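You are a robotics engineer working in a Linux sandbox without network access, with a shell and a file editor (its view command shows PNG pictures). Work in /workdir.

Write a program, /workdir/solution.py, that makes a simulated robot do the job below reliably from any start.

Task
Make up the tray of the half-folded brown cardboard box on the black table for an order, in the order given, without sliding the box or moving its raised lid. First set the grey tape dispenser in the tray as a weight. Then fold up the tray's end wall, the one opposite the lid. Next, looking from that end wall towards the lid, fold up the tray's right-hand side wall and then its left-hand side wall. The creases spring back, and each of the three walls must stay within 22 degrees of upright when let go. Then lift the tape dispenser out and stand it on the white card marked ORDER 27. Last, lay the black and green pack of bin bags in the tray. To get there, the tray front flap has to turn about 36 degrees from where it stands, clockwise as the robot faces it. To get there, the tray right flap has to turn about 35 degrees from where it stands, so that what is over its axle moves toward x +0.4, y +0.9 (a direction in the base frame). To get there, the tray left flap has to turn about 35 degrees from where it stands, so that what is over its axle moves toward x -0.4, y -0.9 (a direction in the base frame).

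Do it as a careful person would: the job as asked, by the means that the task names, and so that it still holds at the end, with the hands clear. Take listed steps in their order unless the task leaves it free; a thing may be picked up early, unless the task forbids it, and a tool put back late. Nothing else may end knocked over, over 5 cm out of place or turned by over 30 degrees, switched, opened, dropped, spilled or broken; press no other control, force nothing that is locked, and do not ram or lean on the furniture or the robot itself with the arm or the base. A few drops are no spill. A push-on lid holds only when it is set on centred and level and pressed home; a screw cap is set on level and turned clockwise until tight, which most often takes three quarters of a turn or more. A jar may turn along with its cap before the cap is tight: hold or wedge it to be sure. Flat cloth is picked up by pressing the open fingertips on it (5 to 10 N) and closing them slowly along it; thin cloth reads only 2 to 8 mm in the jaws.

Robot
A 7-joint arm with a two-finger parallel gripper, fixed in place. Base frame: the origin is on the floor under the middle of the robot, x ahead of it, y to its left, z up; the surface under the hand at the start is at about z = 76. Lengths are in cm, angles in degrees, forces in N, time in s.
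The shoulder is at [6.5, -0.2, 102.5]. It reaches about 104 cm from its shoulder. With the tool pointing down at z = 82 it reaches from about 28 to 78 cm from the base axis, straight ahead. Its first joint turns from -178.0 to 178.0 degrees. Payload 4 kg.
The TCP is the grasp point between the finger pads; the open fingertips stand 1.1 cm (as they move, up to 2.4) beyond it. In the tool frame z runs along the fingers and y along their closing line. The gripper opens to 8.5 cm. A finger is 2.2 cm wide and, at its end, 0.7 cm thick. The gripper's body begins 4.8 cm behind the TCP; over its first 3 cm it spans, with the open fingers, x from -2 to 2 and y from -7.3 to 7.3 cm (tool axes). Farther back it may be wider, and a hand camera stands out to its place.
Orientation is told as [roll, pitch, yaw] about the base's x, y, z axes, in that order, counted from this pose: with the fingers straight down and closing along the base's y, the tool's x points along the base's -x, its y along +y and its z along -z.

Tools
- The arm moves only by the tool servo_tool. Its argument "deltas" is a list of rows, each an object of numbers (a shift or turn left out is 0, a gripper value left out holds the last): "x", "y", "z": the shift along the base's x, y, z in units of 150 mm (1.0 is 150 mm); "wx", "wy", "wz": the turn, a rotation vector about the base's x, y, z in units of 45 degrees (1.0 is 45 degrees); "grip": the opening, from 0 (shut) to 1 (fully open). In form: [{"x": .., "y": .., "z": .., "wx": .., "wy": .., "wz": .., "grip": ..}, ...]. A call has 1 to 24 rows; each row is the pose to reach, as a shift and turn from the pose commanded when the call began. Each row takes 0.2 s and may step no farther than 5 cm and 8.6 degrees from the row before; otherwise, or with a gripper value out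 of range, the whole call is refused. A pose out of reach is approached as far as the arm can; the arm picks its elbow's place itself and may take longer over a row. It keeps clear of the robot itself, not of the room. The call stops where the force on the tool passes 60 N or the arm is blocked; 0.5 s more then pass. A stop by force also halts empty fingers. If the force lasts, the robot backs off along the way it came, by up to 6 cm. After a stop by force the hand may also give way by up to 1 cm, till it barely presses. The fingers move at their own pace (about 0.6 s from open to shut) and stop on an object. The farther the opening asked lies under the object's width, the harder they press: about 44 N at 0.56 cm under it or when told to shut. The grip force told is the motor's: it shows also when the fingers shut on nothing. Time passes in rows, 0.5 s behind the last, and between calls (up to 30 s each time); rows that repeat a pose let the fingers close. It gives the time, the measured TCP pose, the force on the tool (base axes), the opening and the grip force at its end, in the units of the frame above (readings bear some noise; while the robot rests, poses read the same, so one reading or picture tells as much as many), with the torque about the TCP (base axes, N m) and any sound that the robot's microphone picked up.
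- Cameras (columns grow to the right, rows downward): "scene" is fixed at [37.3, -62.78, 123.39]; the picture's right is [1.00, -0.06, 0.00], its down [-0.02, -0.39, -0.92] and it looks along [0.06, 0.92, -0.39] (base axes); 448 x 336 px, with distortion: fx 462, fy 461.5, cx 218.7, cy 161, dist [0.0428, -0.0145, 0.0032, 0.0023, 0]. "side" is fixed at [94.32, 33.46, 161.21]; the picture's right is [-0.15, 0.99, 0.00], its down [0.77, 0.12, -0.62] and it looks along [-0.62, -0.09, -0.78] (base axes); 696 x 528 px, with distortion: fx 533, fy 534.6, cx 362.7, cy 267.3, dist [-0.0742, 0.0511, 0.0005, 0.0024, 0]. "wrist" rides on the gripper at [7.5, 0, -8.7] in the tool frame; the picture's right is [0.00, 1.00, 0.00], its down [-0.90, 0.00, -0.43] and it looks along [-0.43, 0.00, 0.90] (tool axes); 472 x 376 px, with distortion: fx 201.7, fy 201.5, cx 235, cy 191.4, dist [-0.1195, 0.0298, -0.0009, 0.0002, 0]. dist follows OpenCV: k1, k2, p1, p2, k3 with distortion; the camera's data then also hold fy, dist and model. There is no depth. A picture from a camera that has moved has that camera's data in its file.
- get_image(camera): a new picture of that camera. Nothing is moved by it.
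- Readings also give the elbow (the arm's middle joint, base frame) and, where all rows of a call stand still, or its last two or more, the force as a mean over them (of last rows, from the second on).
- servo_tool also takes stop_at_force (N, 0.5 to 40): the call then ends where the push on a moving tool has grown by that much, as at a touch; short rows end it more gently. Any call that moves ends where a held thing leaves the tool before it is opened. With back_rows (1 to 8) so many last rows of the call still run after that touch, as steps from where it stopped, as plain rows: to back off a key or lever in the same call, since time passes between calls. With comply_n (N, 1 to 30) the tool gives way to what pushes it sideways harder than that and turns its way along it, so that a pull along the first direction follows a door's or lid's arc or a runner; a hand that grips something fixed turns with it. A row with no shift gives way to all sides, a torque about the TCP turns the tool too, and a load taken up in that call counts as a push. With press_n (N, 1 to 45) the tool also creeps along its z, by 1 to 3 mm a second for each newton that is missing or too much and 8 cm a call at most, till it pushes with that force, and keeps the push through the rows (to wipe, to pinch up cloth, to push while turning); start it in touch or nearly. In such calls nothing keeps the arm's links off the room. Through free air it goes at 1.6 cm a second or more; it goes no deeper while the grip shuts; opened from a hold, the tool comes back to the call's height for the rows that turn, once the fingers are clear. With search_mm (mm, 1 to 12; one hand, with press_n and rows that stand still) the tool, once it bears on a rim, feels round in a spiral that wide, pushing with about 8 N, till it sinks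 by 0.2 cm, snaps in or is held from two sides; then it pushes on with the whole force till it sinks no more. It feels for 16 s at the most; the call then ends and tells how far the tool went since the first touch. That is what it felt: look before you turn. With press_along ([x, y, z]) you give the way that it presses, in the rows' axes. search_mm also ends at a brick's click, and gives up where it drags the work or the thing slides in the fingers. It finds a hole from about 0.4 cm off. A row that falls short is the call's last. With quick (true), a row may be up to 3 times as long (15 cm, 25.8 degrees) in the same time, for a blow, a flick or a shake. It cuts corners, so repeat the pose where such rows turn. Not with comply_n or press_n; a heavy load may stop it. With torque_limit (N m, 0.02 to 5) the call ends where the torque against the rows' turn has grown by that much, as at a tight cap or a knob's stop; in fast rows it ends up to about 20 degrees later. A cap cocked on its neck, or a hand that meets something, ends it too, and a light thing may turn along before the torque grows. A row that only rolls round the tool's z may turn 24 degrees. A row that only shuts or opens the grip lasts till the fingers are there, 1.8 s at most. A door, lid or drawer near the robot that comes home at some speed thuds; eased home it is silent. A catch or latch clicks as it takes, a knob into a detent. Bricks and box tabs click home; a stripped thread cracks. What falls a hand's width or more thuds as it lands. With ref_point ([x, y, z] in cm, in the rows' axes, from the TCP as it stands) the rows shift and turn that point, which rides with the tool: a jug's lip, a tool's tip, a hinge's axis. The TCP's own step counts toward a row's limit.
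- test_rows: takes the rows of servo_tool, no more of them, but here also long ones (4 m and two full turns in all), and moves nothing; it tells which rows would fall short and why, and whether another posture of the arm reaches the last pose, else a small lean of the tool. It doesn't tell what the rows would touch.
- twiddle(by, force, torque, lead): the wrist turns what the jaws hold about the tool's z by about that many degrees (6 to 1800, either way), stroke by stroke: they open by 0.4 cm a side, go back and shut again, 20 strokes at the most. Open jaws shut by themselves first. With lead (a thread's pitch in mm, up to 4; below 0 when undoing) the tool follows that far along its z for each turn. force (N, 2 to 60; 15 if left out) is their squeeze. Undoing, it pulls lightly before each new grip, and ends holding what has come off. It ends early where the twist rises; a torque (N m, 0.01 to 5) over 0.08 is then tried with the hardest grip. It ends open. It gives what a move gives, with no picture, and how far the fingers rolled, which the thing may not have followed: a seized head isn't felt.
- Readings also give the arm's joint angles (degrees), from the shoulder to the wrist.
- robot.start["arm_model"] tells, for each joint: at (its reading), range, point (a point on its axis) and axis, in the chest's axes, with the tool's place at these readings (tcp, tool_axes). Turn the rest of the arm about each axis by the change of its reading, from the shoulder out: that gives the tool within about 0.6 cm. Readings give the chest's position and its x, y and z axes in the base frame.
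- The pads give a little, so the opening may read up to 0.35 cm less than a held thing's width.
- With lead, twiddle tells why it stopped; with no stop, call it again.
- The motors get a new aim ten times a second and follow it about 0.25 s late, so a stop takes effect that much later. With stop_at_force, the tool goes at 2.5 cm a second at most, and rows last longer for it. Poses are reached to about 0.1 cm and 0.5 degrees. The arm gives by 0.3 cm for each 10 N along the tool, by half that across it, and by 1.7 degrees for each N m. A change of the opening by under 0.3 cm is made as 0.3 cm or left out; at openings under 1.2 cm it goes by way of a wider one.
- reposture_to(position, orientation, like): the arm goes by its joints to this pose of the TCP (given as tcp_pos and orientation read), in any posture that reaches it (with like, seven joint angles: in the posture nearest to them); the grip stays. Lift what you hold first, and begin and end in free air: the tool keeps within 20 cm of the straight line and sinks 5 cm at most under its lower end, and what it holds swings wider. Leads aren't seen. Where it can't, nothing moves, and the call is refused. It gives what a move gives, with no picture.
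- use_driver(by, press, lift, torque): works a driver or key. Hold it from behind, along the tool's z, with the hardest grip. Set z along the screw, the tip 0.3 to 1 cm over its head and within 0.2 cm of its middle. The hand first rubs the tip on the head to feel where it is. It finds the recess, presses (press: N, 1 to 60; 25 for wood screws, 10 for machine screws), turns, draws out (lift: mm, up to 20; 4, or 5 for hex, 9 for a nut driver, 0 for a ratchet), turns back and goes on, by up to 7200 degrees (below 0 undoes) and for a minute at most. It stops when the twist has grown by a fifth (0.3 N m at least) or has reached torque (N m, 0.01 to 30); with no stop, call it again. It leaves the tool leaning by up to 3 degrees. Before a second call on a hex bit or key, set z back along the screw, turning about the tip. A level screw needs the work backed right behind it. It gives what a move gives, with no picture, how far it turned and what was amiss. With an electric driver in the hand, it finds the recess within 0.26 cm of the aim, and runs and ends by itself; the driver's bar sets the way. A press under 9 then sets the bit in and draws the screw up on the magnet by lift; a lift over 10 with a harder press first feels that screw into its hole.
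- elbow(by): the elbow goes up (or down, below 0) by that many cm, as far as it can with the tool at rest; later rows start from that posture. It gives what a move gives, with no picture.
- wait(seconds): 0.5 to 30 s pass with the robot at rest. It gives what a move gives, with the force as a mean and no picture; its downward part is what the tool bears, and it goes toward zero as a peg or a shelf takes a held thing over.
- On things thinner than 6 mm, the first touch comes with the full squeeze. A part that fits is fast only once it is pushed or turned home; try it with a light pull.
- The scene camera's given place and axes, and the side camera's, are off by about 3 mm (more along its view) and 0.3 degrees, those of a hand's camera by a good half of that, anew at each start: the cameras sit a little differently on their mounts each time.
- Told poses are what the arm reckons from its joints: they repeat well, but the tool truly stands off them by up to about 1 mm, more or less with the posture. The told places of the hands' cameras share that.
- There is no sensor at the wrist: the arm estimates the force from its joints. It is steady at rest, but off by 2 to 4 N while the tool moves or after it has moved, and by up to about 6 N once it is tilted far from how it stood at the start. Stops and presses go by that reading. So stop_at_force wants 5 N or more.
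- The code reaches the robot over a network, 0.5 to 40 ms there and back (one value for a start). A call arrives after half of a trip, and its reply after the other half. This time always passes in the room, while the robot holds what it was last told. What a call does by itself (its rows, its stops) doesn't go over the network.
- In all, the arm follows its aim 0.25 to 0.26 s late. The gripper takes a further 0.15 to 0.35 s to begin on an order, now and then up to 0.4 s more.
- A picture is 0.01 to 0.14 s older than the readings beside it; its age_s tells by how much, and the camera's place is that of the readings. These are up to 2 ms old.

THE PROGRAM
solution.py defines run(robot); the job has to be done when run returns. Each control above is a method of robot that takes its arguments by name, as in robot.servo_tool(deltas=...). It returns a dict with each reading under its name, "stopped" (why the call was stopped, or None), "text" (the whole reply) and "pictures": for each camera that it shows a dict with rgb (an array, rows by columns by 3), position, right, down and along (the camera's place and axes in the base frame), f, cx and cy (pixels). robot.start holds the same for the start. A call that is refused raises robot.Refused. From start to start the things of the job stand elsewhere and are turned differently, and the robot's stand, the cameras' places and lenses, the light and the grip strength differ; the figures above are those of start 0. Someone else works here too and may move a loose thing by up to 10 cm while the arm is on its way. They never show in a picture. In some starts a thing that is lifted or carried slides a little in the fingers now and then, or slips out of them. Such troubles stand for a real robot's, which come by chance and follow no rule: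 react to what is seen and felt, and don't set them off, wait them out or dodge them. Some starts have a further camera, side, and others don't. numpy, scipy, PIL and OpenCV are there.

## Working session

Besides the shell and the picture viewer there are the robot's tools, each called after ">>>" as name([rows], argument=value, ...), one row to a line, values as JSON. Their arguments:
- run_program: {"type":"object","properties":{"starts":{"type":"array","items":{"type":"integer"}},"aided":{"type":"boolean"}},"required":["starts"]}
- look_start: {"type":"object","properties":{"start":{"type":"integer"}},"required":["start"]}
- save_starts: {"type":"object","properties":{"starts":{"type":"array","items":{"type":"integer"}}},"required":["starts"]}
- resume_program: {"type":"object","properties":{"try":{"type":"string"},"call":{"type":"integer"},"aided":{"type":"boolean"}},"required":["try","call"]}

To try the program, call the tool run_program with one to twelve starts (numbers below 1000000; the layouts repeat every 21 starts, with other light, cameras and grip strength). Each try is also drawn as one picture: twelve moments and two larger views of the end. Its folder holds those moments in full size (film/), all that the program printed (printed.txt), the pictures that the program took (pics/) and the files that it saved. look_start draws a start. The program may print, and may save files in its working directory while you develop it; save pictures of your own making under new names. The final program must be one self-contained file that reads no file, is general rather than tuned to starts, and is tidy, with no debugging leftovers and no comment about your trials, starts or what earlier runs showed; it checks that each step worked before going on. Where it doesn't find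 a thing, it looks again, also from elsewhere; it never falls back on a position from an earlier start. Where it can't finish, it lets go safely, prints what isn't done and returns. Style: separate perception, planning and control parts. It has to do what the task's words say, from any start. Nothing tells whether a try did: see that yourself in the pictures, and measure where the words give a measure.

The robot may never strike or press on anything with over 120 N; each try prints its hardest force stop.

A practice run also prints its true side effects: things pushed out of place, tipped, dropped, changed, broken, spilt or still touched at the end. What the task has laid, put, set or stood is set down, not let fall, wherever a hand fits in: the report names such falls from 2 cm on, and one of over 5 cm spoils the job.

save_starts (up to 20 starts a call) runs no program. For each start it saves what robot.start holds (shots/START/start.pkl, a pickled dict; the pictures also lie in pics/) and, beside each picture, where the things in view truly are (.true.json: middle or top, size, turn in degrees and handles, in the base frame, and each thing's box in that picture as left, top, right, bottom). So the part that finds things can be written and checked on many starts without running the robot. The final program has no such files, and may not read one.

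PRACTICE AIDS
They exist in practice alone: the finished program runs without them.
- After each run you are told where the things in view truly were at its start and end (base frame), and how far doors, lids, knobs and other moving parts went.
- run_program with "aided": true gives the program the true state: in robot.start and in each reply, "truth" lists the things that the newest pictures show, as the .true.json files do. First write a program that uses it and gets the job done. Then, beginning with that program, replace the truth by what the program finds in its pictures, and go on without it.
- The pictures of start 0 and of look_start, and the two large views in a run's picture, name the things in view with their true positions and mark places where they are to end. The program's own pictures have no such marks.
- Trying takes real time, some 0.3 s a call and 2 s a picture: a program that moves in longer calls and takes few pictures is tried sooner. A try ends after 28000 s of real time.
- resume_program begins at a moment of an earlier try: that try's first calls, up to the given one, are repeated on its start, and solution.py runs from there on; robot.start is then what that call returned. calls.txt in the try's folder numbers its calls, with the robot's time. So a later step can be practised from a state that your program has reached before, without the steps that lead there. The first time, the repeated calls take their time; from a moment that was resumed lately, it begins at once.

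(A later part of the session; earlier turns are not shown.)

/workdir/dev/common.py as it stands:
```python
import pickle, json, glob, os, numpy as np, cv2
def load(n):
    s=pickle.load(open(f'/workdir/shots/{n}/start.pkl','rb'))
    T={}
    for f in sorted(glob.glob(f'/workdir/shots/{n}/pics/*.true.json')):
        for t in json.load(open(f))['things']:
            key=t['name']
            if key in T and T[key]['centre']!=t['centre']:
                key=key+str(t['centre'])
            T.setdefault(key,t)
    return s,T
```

```bash
cd /workdir/dev; python3 -c "
from common import *
for n in [0,7]:
    s,T=load(n)
    for c,p in s['pictures'].items():
        cv2.imwrite(f'../view/s{n}_{c}.png',cv2.resize(p['rgb'][...,::-1],None,fx=2.5 if c!='side' else 2,fy=2.5 if c!='side' else 2,interpolation=cv2.INTER_CUBIC))
for c in ['scene','wrist','side']:
    ims=[]
    for n in range(20):
        s,T=load(n); im=s['pictures'][c]['rgb'][...,::-1]
        im=cv2.resize(im,(400,300),interpolation=cv2.INTER_AREA); cv2.putText(im,str(n),(5,25),0,0.8,(0,255,255),2); ims.append(im)
    cv2.imwrite(f'../view/all_{c}.png',np.vstack([np.hstack(ims[i*5:i*5+5]) for i in range(4)]))
for n in range(40):
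    s,T=load(n)
    print(n,[(c,p['position'].tolist(),p['along'].round(2).tolist(),p['f'],p['rgb'].shape[:2]) for c,p in s['pictures'].items() if c!='wrist'], s['pictures']['wrist']['f'], s['pictures']['wrist']['rgb'].shape[:2])
"
```

```text
0 [('scene', [37.3, -62.78, 123.39], [0.06, 0.92, -0.39], 462.0, (336, 448)), ('side', [94.32, 33.46, 161.21], [-0.62, -0.09, -0.78], 533.0, (528, 696))] 201.7 (376, 472)
1 [('scene', [47.48, -58.45, 122.31], [0.06, 0.92, -0.38], 452.6, (336, 448)), ('side', [104.43, 19.48, 160.95], [-0.6, 0.06, -0.79], 471.4, (528, 696))] 201.7 (376, 472)
2 [('scene', [40.75, -91.74, 130.16], [0.02, 0.94, -0.33], 462.7, (336, 448)), ('side', [82.84, -16.61, 156.84], [-0.52, 0.43, -0.74], 453.5, (528, 696))] 201.7 (376, 472)
3 [('scene', [22.06, -63.02, 108.12], [0.31, 0.93, -0.19], 461.5, (336, 448)), ('side', [109.89, 26.85, 151.7], [-0.71, -0.04, -0.7], 534.4, (528, 696))] 201.7 (376, 472)
4 [('scene', [34.94, -59.18, 112.2], [0.16, 0.96, -0.24], 447.2, (336, 448)), ('side', [86.73, -4.06, 165.33], [-0.47, 0.3, -0.83], 433.6, (528, 696))] 201.7 (376, 472)
5 [('scene', [46.31, -59.85, 109.63], [0.05, 0.97, -0.22], 462.7, (336, 448)), ('side', [118.64, 21.91, 193.36], [-0.58, 0.05, -0.81], 664.0, (528, 696))] 201.7 (376, 472)
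6 [('scene', [50.36, -99.55, 117.57], [-0.06, 0.98, -0.21], 462.7, (336, 448)), ('side', [91.21, 23.77, 164.6], [-0.57, -0.01, -0.82], 500.1, (528, 696))] 201.7 (376, 472)
7 [('scene', [41.81, -57.95, 118.24], [0.19, 0.93, -0.3], 419.8, (336, 448)), ('side', [83.41, -30.83, 153.56], [-0.35, 0.62, -0.71], 463.3, (528, 696))] 201.7 (376, 472)
8 [('scene', [46.87, -58.69, 124.79], [-0.01, 0.92, -0.38], 462.7, (336, 448)), ('side', [-20.41, 35.03, 162.45], [0.65, -0.0, -0.76], 580.7, (528, 696))] 201.7 (376, 472)
9 [('scene', [69.02, -58.51, 111.08], [-0.1, 0.96, -0.25], 445.9, (336, 448)), ('side', [115.82, 14.61, 154.74], [-0.66, 0.09, -0.75], 470.6, (528, 696))] 201.7 (376, 472)
10 [('scene', [38.34, -57.5, 122.57], [0.05, 0.93, -0.35], 462.7, (336, 448)), ('side', [92.47, 4.19, 160.42], [-0.59, 0.2, -0.78], 463.2, (528, 696))] 201.7 (376, 472)
11 [('scene', [42.52, -62.99, 121.82], [0.0, 0.94, -0.35], 462.7, (336, 448)), ('side', [72.16, -104.62, 192.59], [-0.2, 0.77, -0.6], 665.8, (528, 696))] 201.7 (376, 472)
12 [('scene', [50.42, -100.94, 120.49], [0.02, 0.97, -0.23], 462.7, (336, 448)), ('side', [74.46, -23.21, 165.99], [-0.34, 0.43, -0.83], 421.0, (528, 696))] 201.7 (376, 472)
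13 [('scene', [36.82, -100.3, 124.85], [0.08, 0.96, -0.27], 462.7, (336, 448)), ('side', [66.35, -45.86, 146.71], [-0.29, 0.72, -0.64], 491.0, (528, 696))] 201.7 (376, 472)
14 [('scene', [45.5, -56.34, 124.3], [-0.03, 0.93, -0.38], 462.7, (336, 448)), ('side', [91.54, -21.86, 194.66], [-0.44, 0.37, -0.82], 612.8, (528, 696))] 201.7 (376, 472)
15 [('scene', [32.5, -102.44, 114.27], [0.1, 0.98, -0.18], 462.7, (336, 448)), ('side', [52.39, -52.78, 143.2], [-0.09, 0.79, -0.61], 601.3, (528, 696))] 201.7 (376, 472)
16 [('scene', [15.8, -91.56, 121.3], [0.31, 0.92, -0.23], 462.7, (336, 448)), ('side', [81.92, -63.06, 172.25], [-0.28, 0.71, -0.64], 665.8, (528, 696))] 201.7 (376, 472)
17 [('scene', [47.15, -63.59, 106.32], [-0.08, 0.98, -0.19], 462.7, (336, 448)), ('side', [-25.21, 34.41, 164.75], [0.59, 0.05, -0.81], 663.4, (528, 696))] 201.7 (376, 472)
18 [('scene', [32.08, -95.24, 117.38], [0.15, 0.96, -0.22], 462.7, (336, 448)), ('side', [88.35, -19.17, 157.72], [-0.48, 0.44, -0.76], 435.6, (528, 696))] 201.7 (376, 472)
19 [('scene', [37.03, -93.84, 135.81], [0.08, 0.93, -0.35], 462.7, (336, 448)), ('side', [93.67, 29.41, 166.49], [-0.54, -0.05, -0.84], 506.0, (528, 696))] 201.7 (376, 472)
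20 [('scene', [53.67, -61.32, 109.58], [0.0, 0.97, -0.23], 456.3, (336, 448)), ('side', [104.65, -21.49, 192.32], [-0.46, 0.36, -0.81], 596.4, (528, 696))] 201.7 (376, 472)
21 [('scene', [35.88, -61.71, 126.36], [0.08, 0.92, -0.39], 462.7, (336, 448)), ('side', [100.82, 17.55, 155.53], [-0.67, 0.03, -0.74], 505.4, (528, 696))] 201.7 (376, 472)
22 [('scene', [58.85, -55.79, 126.47], [-0.07, 0.9, -0.44], 462.7, (336, 448)), ('side', [104.73, 25.6, 161.09], [-0.61, 0.01, -0.79], 490.9, (528, 696))] 201.7 (376, 472)
23 [('scene', [50.47, -86.51, 142.27], [-0.06, 0.91, -0.4], 462.7, (336, 448)), ('side', [91.41, 35.71, 165.52], [-0.57, -0.06, -0.82], 521.9, (528, 696))] 201.7 (376, 472)
24 [('scene', [54.33, -95.02, 130.34], [-0.04, 0.95, -0.31], 462.7, (336, 448)), ('side', [96.31, 30.81, 164.39], [-0.57, -0.07, -0.82], 520.8, (528, 696))] 201.7 (376, 472)
25 [('scene', [62.12, -56.58, 114.72], [-0.15, 0.95, -0.29], 462.7, (336, 448)), ('side', [23.56, -98.48, 197.53], [0.17, 0.77, -0.61], 665.8, (528, 696))] 201.7 (376, 472)
26 [('scene', [54.76, -89.19, 133.53], [-0.04, 0.94, -0.33], 462.7, (336, 448)), ('side', [-20.95, 37.8, 158.93], [0.69, -0.02, -0.73], 540.4, (528, 696))] 201.7 (376, 472)
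27 [('scene', [17.38, -59.69, 126.95], [0.28, 0.88, -0.38], 462.7, (336, 448)), ('side', [82.0, -7.96, 164.61], [-0.49, 0.27, -0.83], 437.1, (528, 696))] 201.7 (376, 472)
28 [('scene', [71.77, -58.75, 106.35], [-0.14, 0.97, -0.22], 443.2, (336, 448)), ('side', [51.39, -113.75, 177.83], [0.05, 0.84, -0.55], 665.8, (528, 696))] 201.7 (376, 472)
29 [('scene', [28.41, -126.24, 158.15], [0.11, 0.91, -0.39], 462.7, (336, 448)), ('side', [91.77, 26.95, 167.15], [-0.54, 0.02, -0.84], 482.3, (528, 696))] 201.7 (376, 472)
30 [('scene', [29.9, -87.31, 136.48], [0.25, 0.9, -0.35], 462.7, (336, 448)), ('side', [70.43, -36.08, 153.68], [-0.16, 0.7, -0.69], 485.2, (528, 696))] 201.7 (376, 472)
31 [('scene', [52.62, -58.5, 112.92], [-0.11, 0.96, -0.26], 462.7, (336, 448)), ('side', [66.4, -14.52, 167.62], [-0.37, 0.43, -0.83], 435.8, (528, 696))] 201.7 (376, 472)
32 [('scene', [35.15, -66.63, 108.44], [0.09, 0.97, -0.22], 456.2, (336, 448)), ('side', [88.73, -5.99, 160.52], [-0.55, 0.25, -0.8], 451.3, (528, 696))] 201.7 (376, 472)
33 [('scene', [68.92, -90.83, 143.71], [-0.14, 0.9, -0.42], 462.7, (336, 448)), ('side', [83.08, -31.66, 155.44], [-0.43, 0.51, -0.75], 452.6, (528, 696))] 201.7 (376, 472)
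34 [('scene', [51.83, -97.56, 131.34], [-0.05, 0.94, -0.32], 462.7, (336, 448)), ('side', [-31.63, 41.11, 146.85], [0.74, -0.14, -0.66], 584.6, (528, 696))] 201.7 (376, 472)
35 [('scene', [48.76, -57.54, 119.27], [-0.06, 0.94, -0.33], 462.7, (336, 448)), ('side', [93.43, 29.27, 164.19], [-0.59, -0.01, -0.81], 515.0, (528, 696))] 201.7 (376, 472)
36 [('scene', [20.6, -64.36, 117.43], [0.29, 0.91, -0.29], 457.1, (336, 448)), ('side', [99.97, 20.66, 158.02], [-0.64, -0.01, -0.77], 498.0, (528, 696))] 201.7 (376, 472)
37 [('scene', [55.02, -59.25, 117.88], [-0.02, 0.94, -0.34], 461.1, (336, 448)), ('side', [100.32, 2.61, 160.43], [-0.56, 0.22, -0.8], 435.9, (528, 696))] 201.7 (376, 472)
38 [('scene', [44.13, -57.79, 128.9], [-0.05, 0.89, -0.45], 462.7, (336, 448)), ('side', [-43.49, 45.15, 142.08], [0.82, -0.06, -0.57], 665.8, (528, 696))] 201.7 (376, 472)
39 [('scene', [46.62, -87.72, 143.6], [0.04, 0.9, -0.44], 462.7, (336, 448)), ('side', [112.74, 26.08, 153.04], [-0.7, -0.0, -0.72], 518.1, (528, 696))] 201.7 (376, 472)
```

View /workdir/view/s0_side.png

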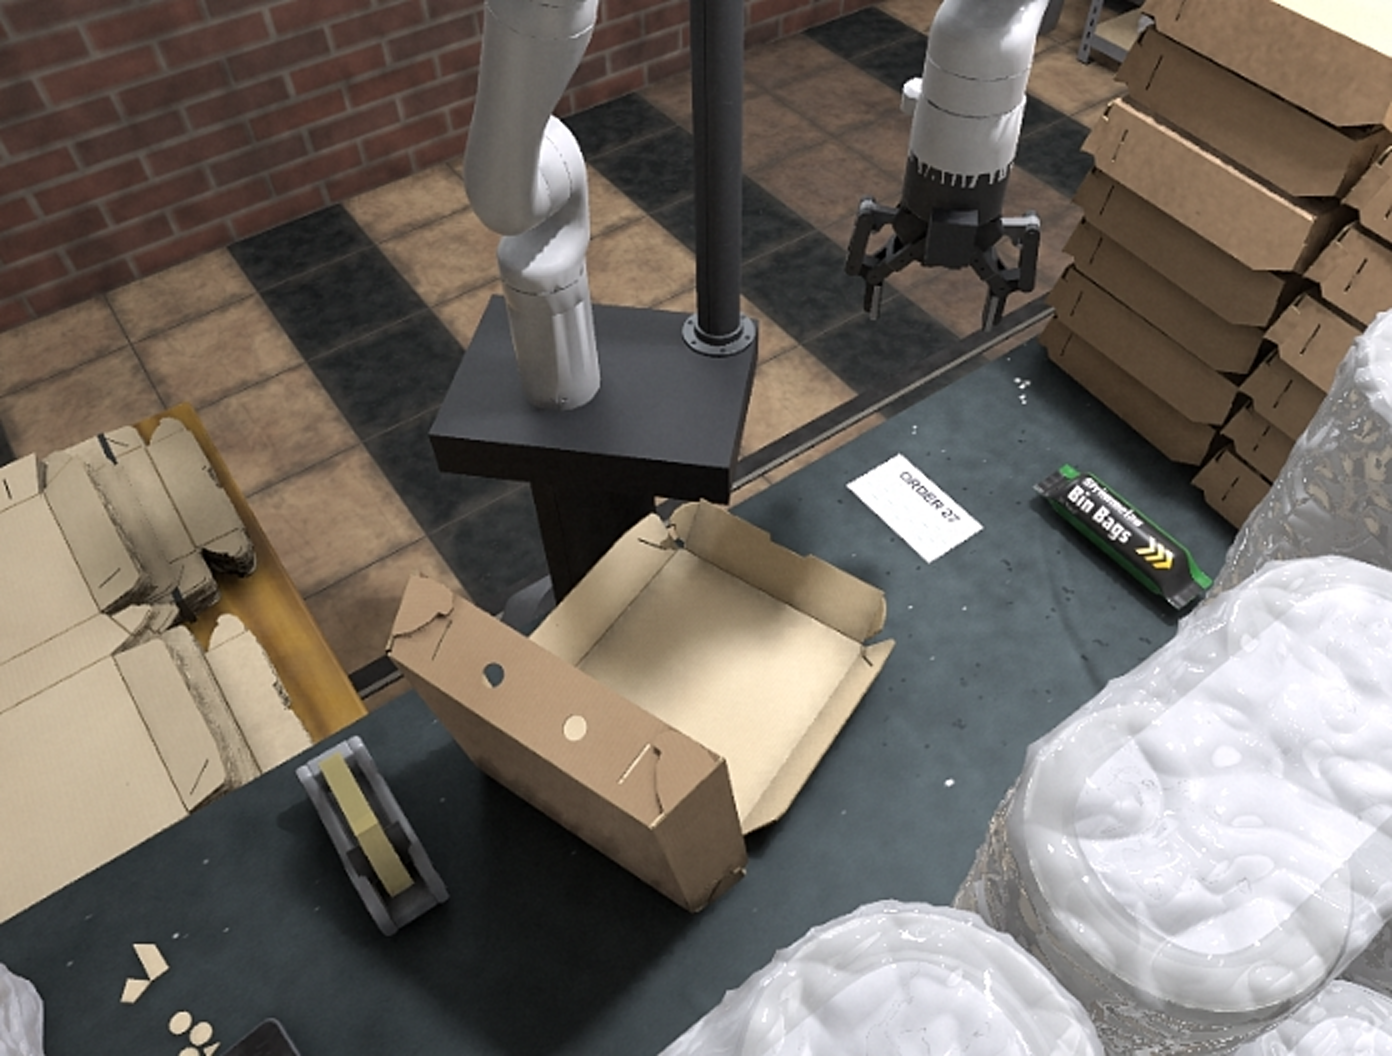

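View /workdir/view/s0_scene.png

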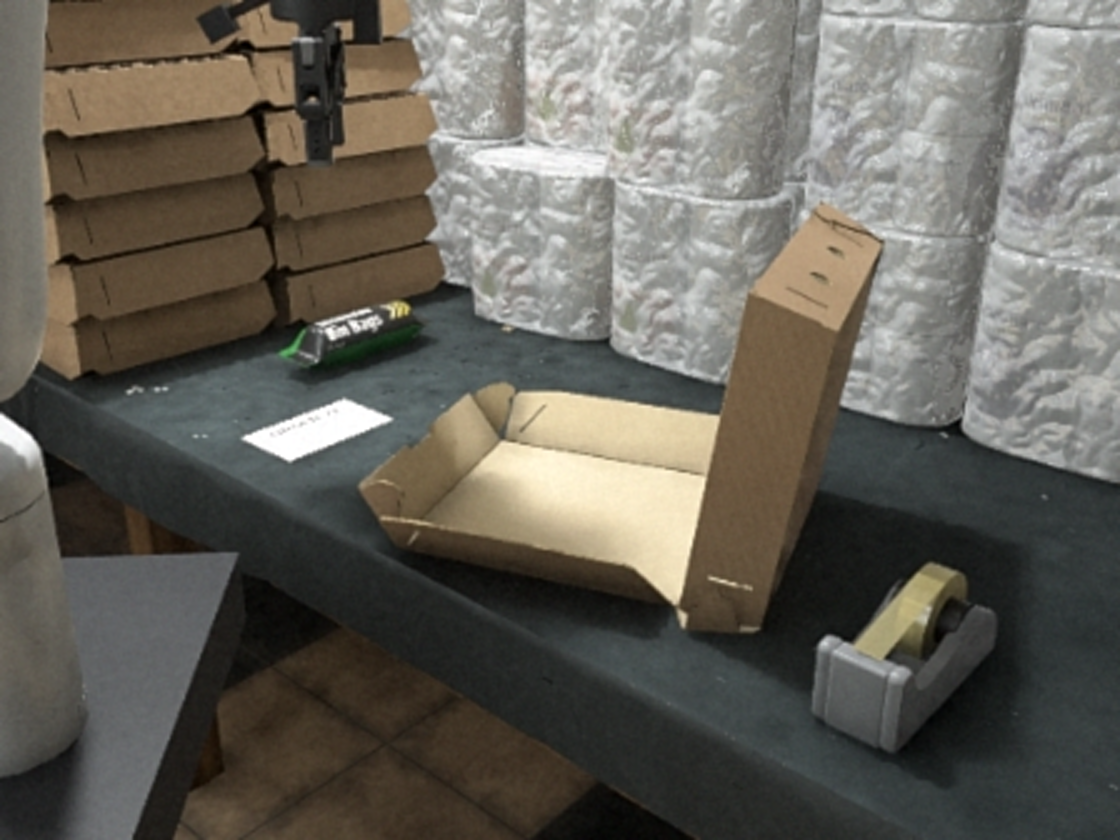

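View /workdir/view/all_scene.png

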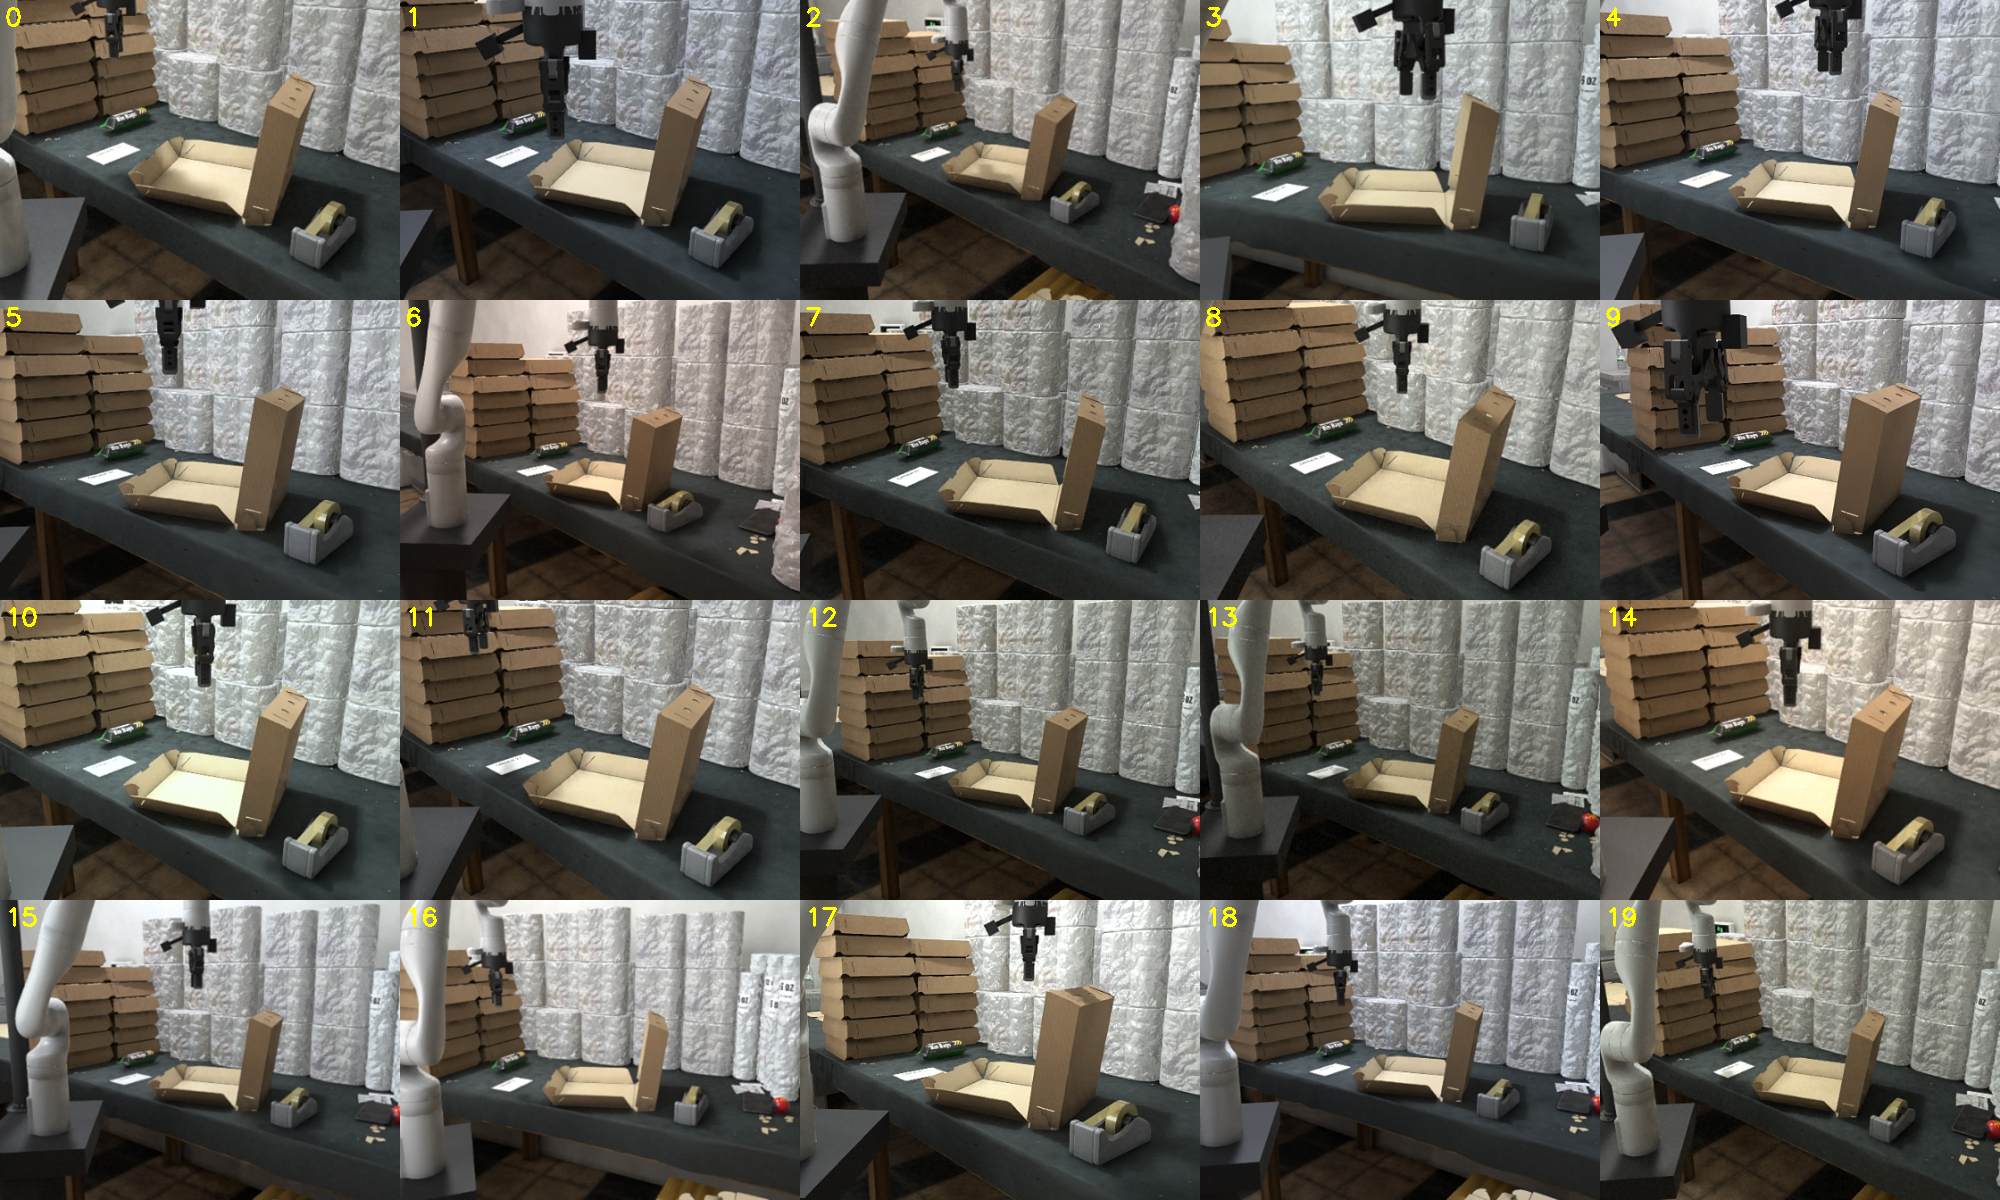

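View /workdir/view/all_wrist.png

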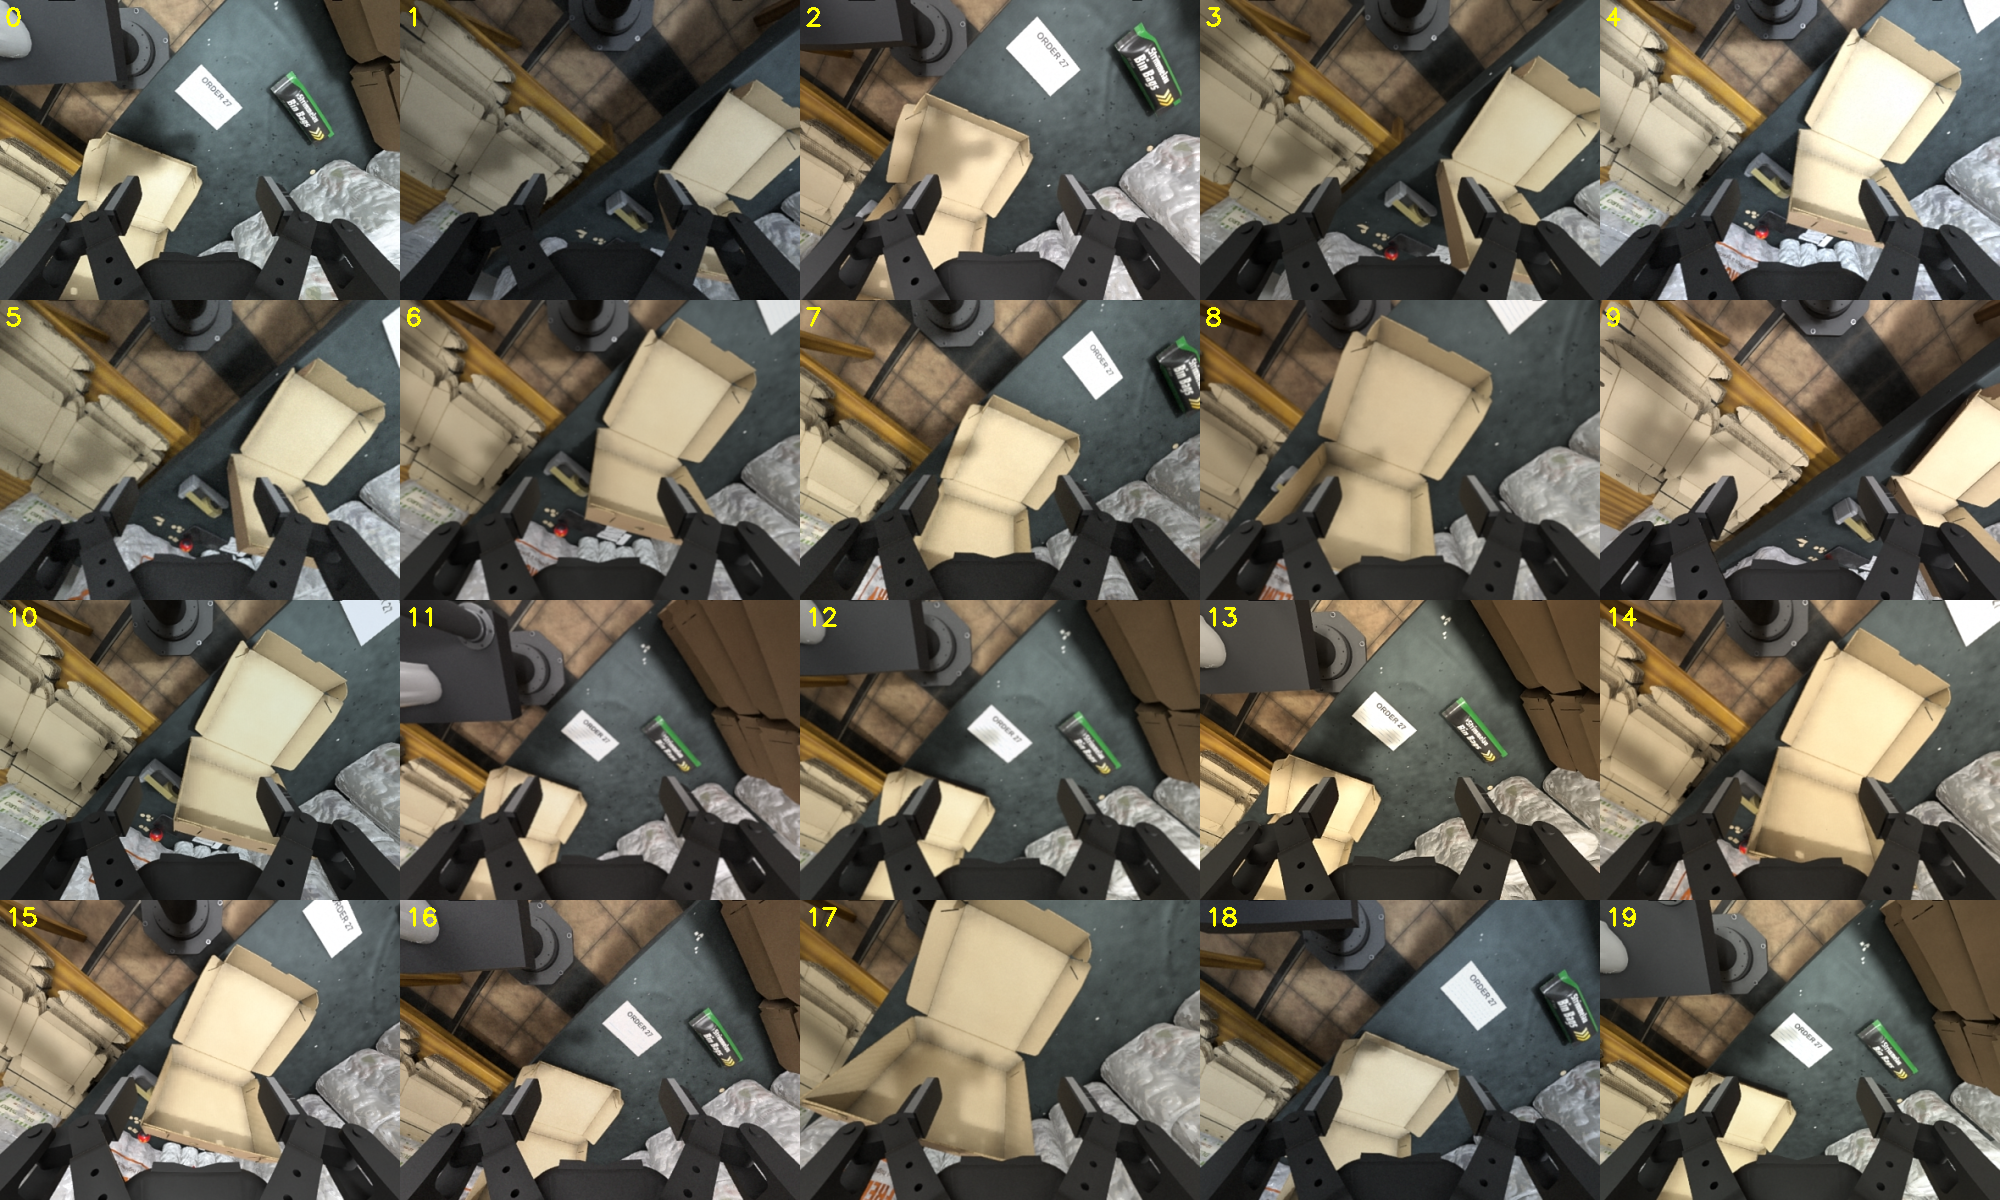

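```bash
cd /workdir/dev; python3 -c "
from common import *
names={}
for n in range(40):
    s,T=load(n)
    print(n,s['tcp_pos'],s['joint angles'], s['pictures']['wrist']['dist'].tolist() if n<4 else '')
    b=np.array(T['half-folded box']['centre']); off=np.array([44.5,23.35,76.1])-b
    for k,t in T.items():
        c=np.array(t['centre'])+off
        key=(t['name'],)+tuple((c/2).round().astype(int))
        names.setdefault(key,(c.round(1).tolist(),t.get('size'),t.get('yaw'),t.get('now'),(np.array(t['pivot'])+off).round(1).tolist() if 'pivot' in t else None,t.get('axis'),t.get('shut_open')))
for k in sorted(names): print(k[0],names[k])
" | cut -c1-170
```

```text
0 [23.54, 39.53, 104.55] [64.9, 17.4, -1.4, 85.7, 0.4, 76.8, 113.8] [-0.1195, 0.0298, -0.0009, 0.0002, 0.0]
1 [45.57, -5.97, 104.25] [118.9, -46.6, 79.3, 93.5, 45.8, 95.3, 141.3] [-0.1195, 0.0298, -0.0009, 0.0002, 0.0]
2 [31.53, 40.5, 102.8] [59.0, 24.2, 2.1, 78.9, -0.9, 77.0, 123.2] [-0.1195, 0.0298, -0.0009, 0.0002, 0.0]
3 [45.78, -4.08, 104.25] [122.8, -50.1, 75.5, 93.5, 48.8, 98.8, 135.0] [-0.1195, 0.0298, -0.0009, 0.0002, 0.0]
4 [52.73, 13.04, 108.25] [-8.8, 29.8, -43.9, 68.0, 20.2, 89.6, 148.8] 
5 [45.78, 4.33, 107.28] [-42.5, 40.3, -93.3, 85.9, 40.7, 95.2, 132.7] 
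6 [45.64, 6.14, 108.89] [-33.8, 22.2, -62.5, 83.3, 19.5, 86.2, 151.9] 
7 [48.34, 24.81, 106.53] [16.6, 27.0, -23.2, 70.0, 10.3, 85.0, 141.6] 
8 [47.36, 26.65, 103.4] [22.6, 27.0, -16.6, 74.6, 7.6, 79.5, 141.1] 
9 [52.76, -13.04, 101.48] [10.7, 29.2, 43.5, 80.4, -20.0, 78.3, -146.8] 
10 [43.44, 15.02, 108.13] [-20.9, 23.3, -63.6, 84.0, 20.8, 85.4, 137.6] 
11 [13.6, 43.94, 107.47] [82.9, 18.5, 4.3, 78.8, -1.4, 82.7, 101.3] 
12 [26.12, 37.9, 103.15] [60.0, 17.5, -2.6, 88.2, 0.8, 74.2, 117.4] 
13 [21.58, 41.15, 104.56] [68.3, 18.5, -1.1, 84.2, 0.3, 77.3, 110.6] 
14 [42.45, 17.86, 104.05] [-1.3, 17.7, -36.6, 90.3, 10.8, 75.6, 143.3] 
15 [43.97, 9.56, 109.87] [-34.0, 25.1, -73.9, 83.2, 24.1, 89.5, 141.5] 
16 [26.63, 37.45, 105.63] [59.7, 16.6, -1.8, 84.8, 0.5, 78.6, 118.6] 
17 [46.7, 27.76, 103.61] [23.9, 27.1, -16.9, 74.2, 7.7, 79.8, 139.7] 
18 [34.91, 30.1, 102.13] [40.4, 16.7, -7.4, 91.6, 2.3, 71.9, 131.7] 
19 [20.56, 41.12, 103.93] [68.8, 18.2, -2.1, 85.7, 0.7, 76.0, 109.1] 
20 [52.01, 15.73, 100.4] [-4.7, 31.3, -39.4, 79.4, 19.9, 76.3, 144.7] 
21 [48.2, 25.08, 102.25] [14.9, 28.5, -25.9, 76.3, 12.3, 78.0, 139.3] 
22 [42.06, 19.78, 109.53] [-0.7, 17.8, -41.1, 80.7, 11.6, 85.8, 140.1] 
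23 [44.72, 2.14, 105.42] [128.0, -43.1, 79.5, 94.0, 42.4, 94.2, 131.6] 
24 [52.72, -13.21, 102.68] [8.4, 27.9, 39.8, 78.7, -17.8, 79.7, -148.7] 
25 [17.66, 42.39, 104.01] [74.8, 18.7, 0.5, 84.9, -0.1, 76.6, 105.7] 
26 [46.31, 28.48, 103.03] [27.5, 26.8, -12.4, 75.1, 5.7, 78.6, 140.3] 
27 [39.0, 24.37, 108.89] [19.1, 15.0, -23.0, 82.4, 5.8, 83.8, 138.1] 
28 [53.55, 9.09, 100.46] [-20.3, 36.1, -55.3, 79.4, 29.5, 79.6, 144.9] 
29 [49.38, -5.17, 102.23] [20.7, 21.2, 39.5, 89.0, -13.7, 74.8, -159.4] 
30 [19.51, 41.63, 103.5] [71.1, 18.5, -1.1, 86.1, 0.4, 75.3, 107.9] 
31 [46.0, 0.16, 109.48] [-48.4, 36.1, -89.4, 82.3, 36.3, 95.9, 143.2] 
32 [25.34, 36.2, 101.17] [61.4, 15.9, -0.3, 94.2, 0.0, 69.9, 118.4] 
33 [43.82, 32.16, 106.27] [37.6, 26.0, -4.3, 69.7, 1.9, 84.3, 138.3] 
34 [44.45, 11.72, 105.92] [-26.6, 24.3, -64.4, 87.7, 22.1, 81.9, 141.1] 
35 [43.0, 30.38, 100.58] [31.2, 25.7, -12.5, 81.5, 5.7, 73.4, 135.9] 
36 [46.96, -13.99, 100.66] [10.5, 21.9, 42.2, 91.8, -15.2, 72.3, -145.7] 
37 [53.65, -8.75, 99.28] [15.8, 29.9, 42.7, 83.4, -20.5, 74.7, -151.4] 
38 [23.38, 44.92, 102.09] [69.7, 24.7, 1.6, 79.3, -0.7, 75.9, 111.8] 
39 [39.9, 27.68, 106.47] [28.8, 18.5, -14.6, 81.4, 4.6, 80.7, 136.5] 
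box lid ([-7.1, 73.0, 112.9], None, None, -0.0, [-16.2, 65.0, 108.3], [0.66, -0.75, 0.0], [0.0, 98.0])
box lid ([-7.5, 73.6, 119.4], None, None, -0.0, [-16.5, 65.4, 114.7], [0.67, -0.74, 0.0], [0.0, 98.0])
box lid ([-5.5, 71.9, 87.2], None, None, -0.0, [-14.3, 63.6, 82.5], [0.68, -0.73, 0.0], [0.0, 98.0])
box lid ([-6.1, 72.4, 93.6], None, None, -0.0, [-15.1, 64.4, 89.0], [0.67, -0.74, 0.0], [0.0, 98.0])
box lid ([-5.4, 72.0, 100.1], None, None, -0.0, [-14.5, 64.0, 95.4], [0.66, -0.75, 0.0], [0.0, 98.0])
box lid ([-5.2, 71.4, 106.5], None, None, -0.0, [-14.2, 63.4, 101.8], [0.67, -0.74, 0.0], [0.0, 98.0])
cardboard disc ([39.8, 70.4, 76.1], [1.6, 1.6, 0.2], -45.0, None, None, None, None)
cardboard scrap ([77.1, -16.2, 76.1], [3.8, 4.4, 0.2], -45.0, None, None, None, None)
half-folded box ([44.5, 23.4, 76.1], [23.3, 21.2, 0.2], -25.0, None, None, None, None)
kitchen roll pack ([45.0, 74.0, 86.0], [20.4, 10.3, 20.0], -40.0, None, None, None, None)
kitchen roll pack ([60.6, 59.4, 86.0], [20.4, 10.3, 20.0], -46.0, None, None, None, None)
kitchen roll pack ([59.7, 60.2, 106.0], [20.4, 10.3, 20.0], -46.0, None, None, None, None)
lid back flap ([57.9, 17.2, 76.1], None, None, -0.0, [55.1, 18.4, 76.1], [-0.42, -0.91, 0.0], [98.0, 0.0])
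lid front flap ([61.1, 15.6, 100.0], None, None, 74.0, [63.6, 14.4, 98.8], [-0.42, -0.91, 0.0], [74.0, 0.0])
lid left back tab ([63.4, 28.6, 77.6], None, None, 87.7, [63.3, 28.4, 76.1], [0.75, -0.67, 0.0], [88.0, 0.0])
lid left corner tab ([65.0, 25.8, 100.7], None, None, 85.4, [66.5, 26.7, 100.3], [0.68, -0.63, -0.39], [85.0, 0.0])
lid left corner tab ([65.1, 25.8, 100.7], None, None, 85.4, [66.5, 26.6, 100.3], [0.68, -0.63, -0.39], [85.0, 0.0])
lid left flap ([65.0, 27.4, 88.5], None, None, 73.0, [67.1, 25.5, 87.4], [0.13, -0.06, 0.99], [73.0, 0.0])
lid right back tab ([52.5, 5.6, 77.6], None, None, 87.7, [52.6, 5.6, 76.1], [-0.99, 0.14, 0.0], [88.0, 0.0])
lid right corner tab ([55.8, 6.1, 100.7], None, None, 85.4, [56.0, 4.4, 100.3], [-0.91, 0.11, 0.39], [85.0, 0.0])
lid right flap ([54.5, 5.1, 88.5], None, None, 73.0, [57.4, 4.8, 87.4], [-0.13, 0.06, -0.99], [73.0, 0.0])
lid top flap ([62.2, 15.1, 87.4], None, None, 82.0, [60.7, 15.8, 76.1], [-0.42, -0.91, 0.0], [82.0, 0.0])
order card ([20.5, 41.8, 76.1], [12.7, 7.6, 0.2], 45.0, None, None, None, None)
roll of bin bags ([22.7, 62.2, 78.6], [19.0, 5.0, 5.3], 45.0, None, None, None, None)
takeaway box ([-7.3, 72.6, 111.1], [23.4, 21.9, 5.8], -139.0, None, None, None, None)
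takeaway box ([-7.8, 73.2, 117.5], [23.4, 21.9, 5.8], -138.0, None, None, None, None)
takeaway box ([-5.7, 71.8, 98.2], [23.4, 21.9, 5.8], -139.0, None, None, None, None)
takeaway box ([-5.5, 71.2, 104.6], [23.4, 21.9, 5.8], -138.0, None, None, None, None)
tape dispenser ([64.3, -0.6, 79.6], [15.0, 5.8, 7.2], 45.0, None, None, None, None)
tray front flap ([32.4, 29.0, 78.4], None, None, 54.0, [33.9, 28.3, 76.1], [0.42, 0.91, 0.0], [90.0, 0.0])
tray front flap ([32.5, 29.0, 78.4], None, None, 54.0, [34.0, 28.4, 76.1], [0.42, 0.91, 0.0], [90.0, 0.0])
tray left corner tab ([37.9, 38.7, 79.7], None, None, 64.0, [36.8, 38.3, 78.4], [0.53, -0.25, -0.81], [90.0, 0.0])
tray left flap ([49.3, 34.7, 78.4], None, None, 55.0, [49.0, 33.0, 76.1], [0.91, -0.42, 0.0], [90.0, 0.0])
tray right corner tab ([28.8, 19.0, 79.8], None, None, 81.0, [28.1, 19.6, 78.4], [-0.53, 0.25, 0.81], [90.0, 0.0])
tray right corner tab ([28.8, 19.0, 79.8], None, None, 81.0, [28.1, 19.7, 78.4], [-0.53, 0.25, 0.81], [90.0, 0.0])
tray right corner tab ([61.3, -22.5, 64.5], None, None, -0.1, [62.1, -24.0, 64.4], [0.66, 0.7, 0.28], [90.0, 0.0])
tray right flap ([38.9, 12.6, 78.4], None, None, 55.0, [40.1, 13.8, 76.1], [-0.91, 0.42, 0.0], [90.0, 0.0])
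tray right flap ([39.0, 12.6, 78.4], None, None, 55.0, [40.1, 13.8, 76.1], [-0.91, 0.42, 0.0], [90.0, 0.0])
tray right flap ([50.5, -32.2, 64.3], None, None, 16.5, [52.1, -34.3, 63.5], [0.68, 0.73, 0.0], [90.0, 0.0])
```

```bash
cd /workdir
cat > dev/lib.py <<'E'
import numpy as np, pickle, cv2
from scipy.spatial.transform import Rotation as Rot
R0=np.diag([-1.,1.,-1.])
def rot_of(rpy): return Rot.from_euler('xyz',rpy,degrees=True).as_matrix()@R0
def rpy_of(R): return Rot.from_matrix(R@R0).as_euler('xyz',degrees=True)
def rv(v): return Rot.from_rotvec(np.radians(v)).as_matrix()
def tool(yaw,lean=0.,side=0.):
    return rv([0,0,yaw])@rv([0,lean,0])@rv([side,0,0])@R0
class Kin:
    def __init__(s,start):
        m=start['arm_model']; s.at=np.array(m['at']); s.rng=np.array(m['range'])
        c=np.array(start['chest position']); s.pt=np.array(m['point'])+c; s.ax=np.array(m['axis']); s.ax/=np.linalg.norm(s.ax,axis=1)[:,None]
        s.tcp=np.array(m['tcp'])+c; s.R=np.array(m['tool_axes']).T
    def fk(s,q):
        R=np.eye(3); t=np.zeros(3); P=[];A=[]
        for i in range(7):
            P.append(R@s.pt[i]+t); A.append(R@s.ax[i])
            Ri=rv(s.ax[i]*(q[i]-s.at[i])); t=t+R@(s.pt[i]-Ri@s.pt[i]); R=R@Ri
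        return R@s.tcp+t,R@s.R,np.array(P),np.array(A)
    def ik(s,p,R,q0=None):
        if q0 is None:
            az=np.degrees(np.arctan2(p[1],p[0]-6)); yaw=np.degrees(np.arctan2(-R[1,0],-R[0,0]))
            q0=[az,30,0,70,0,80,(180+yaw-az+180)%360-180]
        q=np.array(q0,float)
        for it in range(100):
            t,Rt,P,A=s.fk(q)
            e=np.r_[p-t,30*Rot.from_matrix(R@Rt.T).as_rotvec()]
            if np.linalg.norm(e)<0.02: break
            J=np.vstack([np.cross(A,t-P).T,30*A.T])
            dq=J.T@np.linalg.solve(J@J.T+1.0*np.eye(6),e)
            q=np.clip(q+np.clip(np.degrees(dq),-15,15),s.rng[:,0]+2,s.rng[:,1]-2)
        return q,np.linalg.norm(e)
class Arm:
    def __init__(s,robot):
        s.r=robot; s.st=robot.start; s.kin=None; s.truth={}; s.log=[]
        if 'arm_model' in robot.start: s.kin=Kin(robot.start)
        s.take(robot.start)
    def take(s,st):
        s.st=st
        for t in st.get('truth',[]) or []: s.truth[t['name']]=t
        return st
    @property
    def p(s): return np.array(s.st['tcp_pos'])
    @property
    def R(s): return rot_of(s.st['orientation'])
    def path(s,poses,grip=None,step=4.0,turn=7.5,**kw):
        p0,Ra=s.p,s.R; pts=[]; pa,Rb=p0,Ra
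        for p,R in poses:
            p=np.array(p,float); R=Rb if R is None else R
            w=Rot.from_matrix(R@Rb.T).as_rotvec(degrees=True)
            n=max(1,int(np.ceil(max(np.linalg.norm(p-pa)/step,np.linalg.norm(w)/turn))))
            for k in range(1,n+1): pts.append((pa+(p-pa)*k/n,rv(w*k/n)@Rb))
            pa,Rb=p,R
        while pts:
            ch,pts=pts[:20],pts[20:]; rows=[]
            for p,R in ch:
                d=(p-p0)/15; w=Rot.from_matrix(R@Ra.T).as_rotvec(degrees=True)/45
                row=dict(zip(['x','y','z','wx','wy','wz'],map(float,np.r_[d,w])))
                if grip is not None: row['grip']=grip
                rows.append(row)
            s.take(s.r.servo_tool(deltas=rows,**kw))
            if s.st['stopped']: print('STOPPED',s.st['stopped']); break
            p0,Ra=ch[-1]
        return s.st
    def move(s,p,R=None,**kw): return s.path([(p,R)],**kw)
    def grip(s,g,n=1): return s.take(s.r.servo_tool(deltas=[{'grip':g}]*n))
    def repost(s,p,R):
        q,e=s.kin.ik(np.array(p,float),R); print('ik',q.round(),round(e,2))
        return s.take(s.r.reposture_to(position=[float(x) for x in p],orientation=[float(x) for x in rpy_of(R)],like=[float(x) for x in q]))
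    def pic(s,cam='wrist',tag=None):
        st=s.r.get_image(camera=cam)
        for t in st.get('truth',[]) or []: s.truth[t['name']]=t
        if tag: pickle.dump({'pic':st['pictures'][cam],'truth':dict(s.truth),'tcp':s.st['tcp_pos'],'ori':s.st['orientation'],'gap':s.st['finger_gap']},open(tag+'.pkl','wb'))
        return st
    def show(s,tag=''):
        st=s.st; print(tag,st['t'],st['tcp_pos'],st['orientation'],'F',st['wrist_force'],'M',st['moment'],'gap',st['finger_gap'],st['grip_force'],'q',st.get('joint angles'))
    def flaps(s):
        print('   ',{k[5:]:t['now'] for k,t in s.truth.items() if k.startswith('tray') and t['centre'][2]>70},s.truth['half-folded box']['centre'],s.truth['half-folded box']['yaw'],s.truth['half-folded box']['tilt'])
E
cat > dev/e1.py <<'E'
def run(robot):
    a=Arm(robot)
    print([t['name'] for t in robot.start['truth']])
    T=dict(a.truth)
    B=np.array(T['half-folded box']['centre']); D=np.array(T['tape dispenser']['centre']); G=np.array(T['roll of bin bags']['centre'])
    st=a.move(a.p+[0,0,8]); print(st['text']); print(list(st),list(st['pictures']))
    st=a.repost([B[0]-3,B[1]+2,114],tool(-25,15)); print(st['text']); print(list(st))
    st=a.pic(tag='box1'); print(st['text']); print(list(st))
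    a.move([B[0],B[1],96],tool(-25,0)); a.show(); a.pic(tag='box2')
    a.move([B[0]-3,B[1]+2,114],tool(-25,0))
    a.repost([G[0],G[1]-3,104],tool(-135,0)); a.show(); a.pic(tag='bag1')
    a.move([G[0],G[1],90]); a.show(); a.pic(tag='bag2')
    a.move([G[0]+3,G[1]-3,90],tool(-45,0)); a.show(); a.pic(tag='bag3')
    a.move([G[0]+3,G[1]-13,114],tool(-45,0))
    a.repost([D[0],D[1]-3,112],tool(-135,0)); a.show(); a.pic(tag='dis1')
    a.move([D[0]+1,D[1]-4,110]); a.move([D[0]+1,D[1]-4,92]); a.show(); a.pic(tag='dis2')
    a.move([D[0]+5,D[1]-8,94]); a.move([D[0]+7,D[1]-7,90],tool(-225,0)); a.show(); a.pic(tag='dis3')
    a.pic('scene',tag='scene1');a.pic('side',tag='side1')
E
cat dev/lib.py dev/e1.py > solution.py
```

```text
(no output)
```

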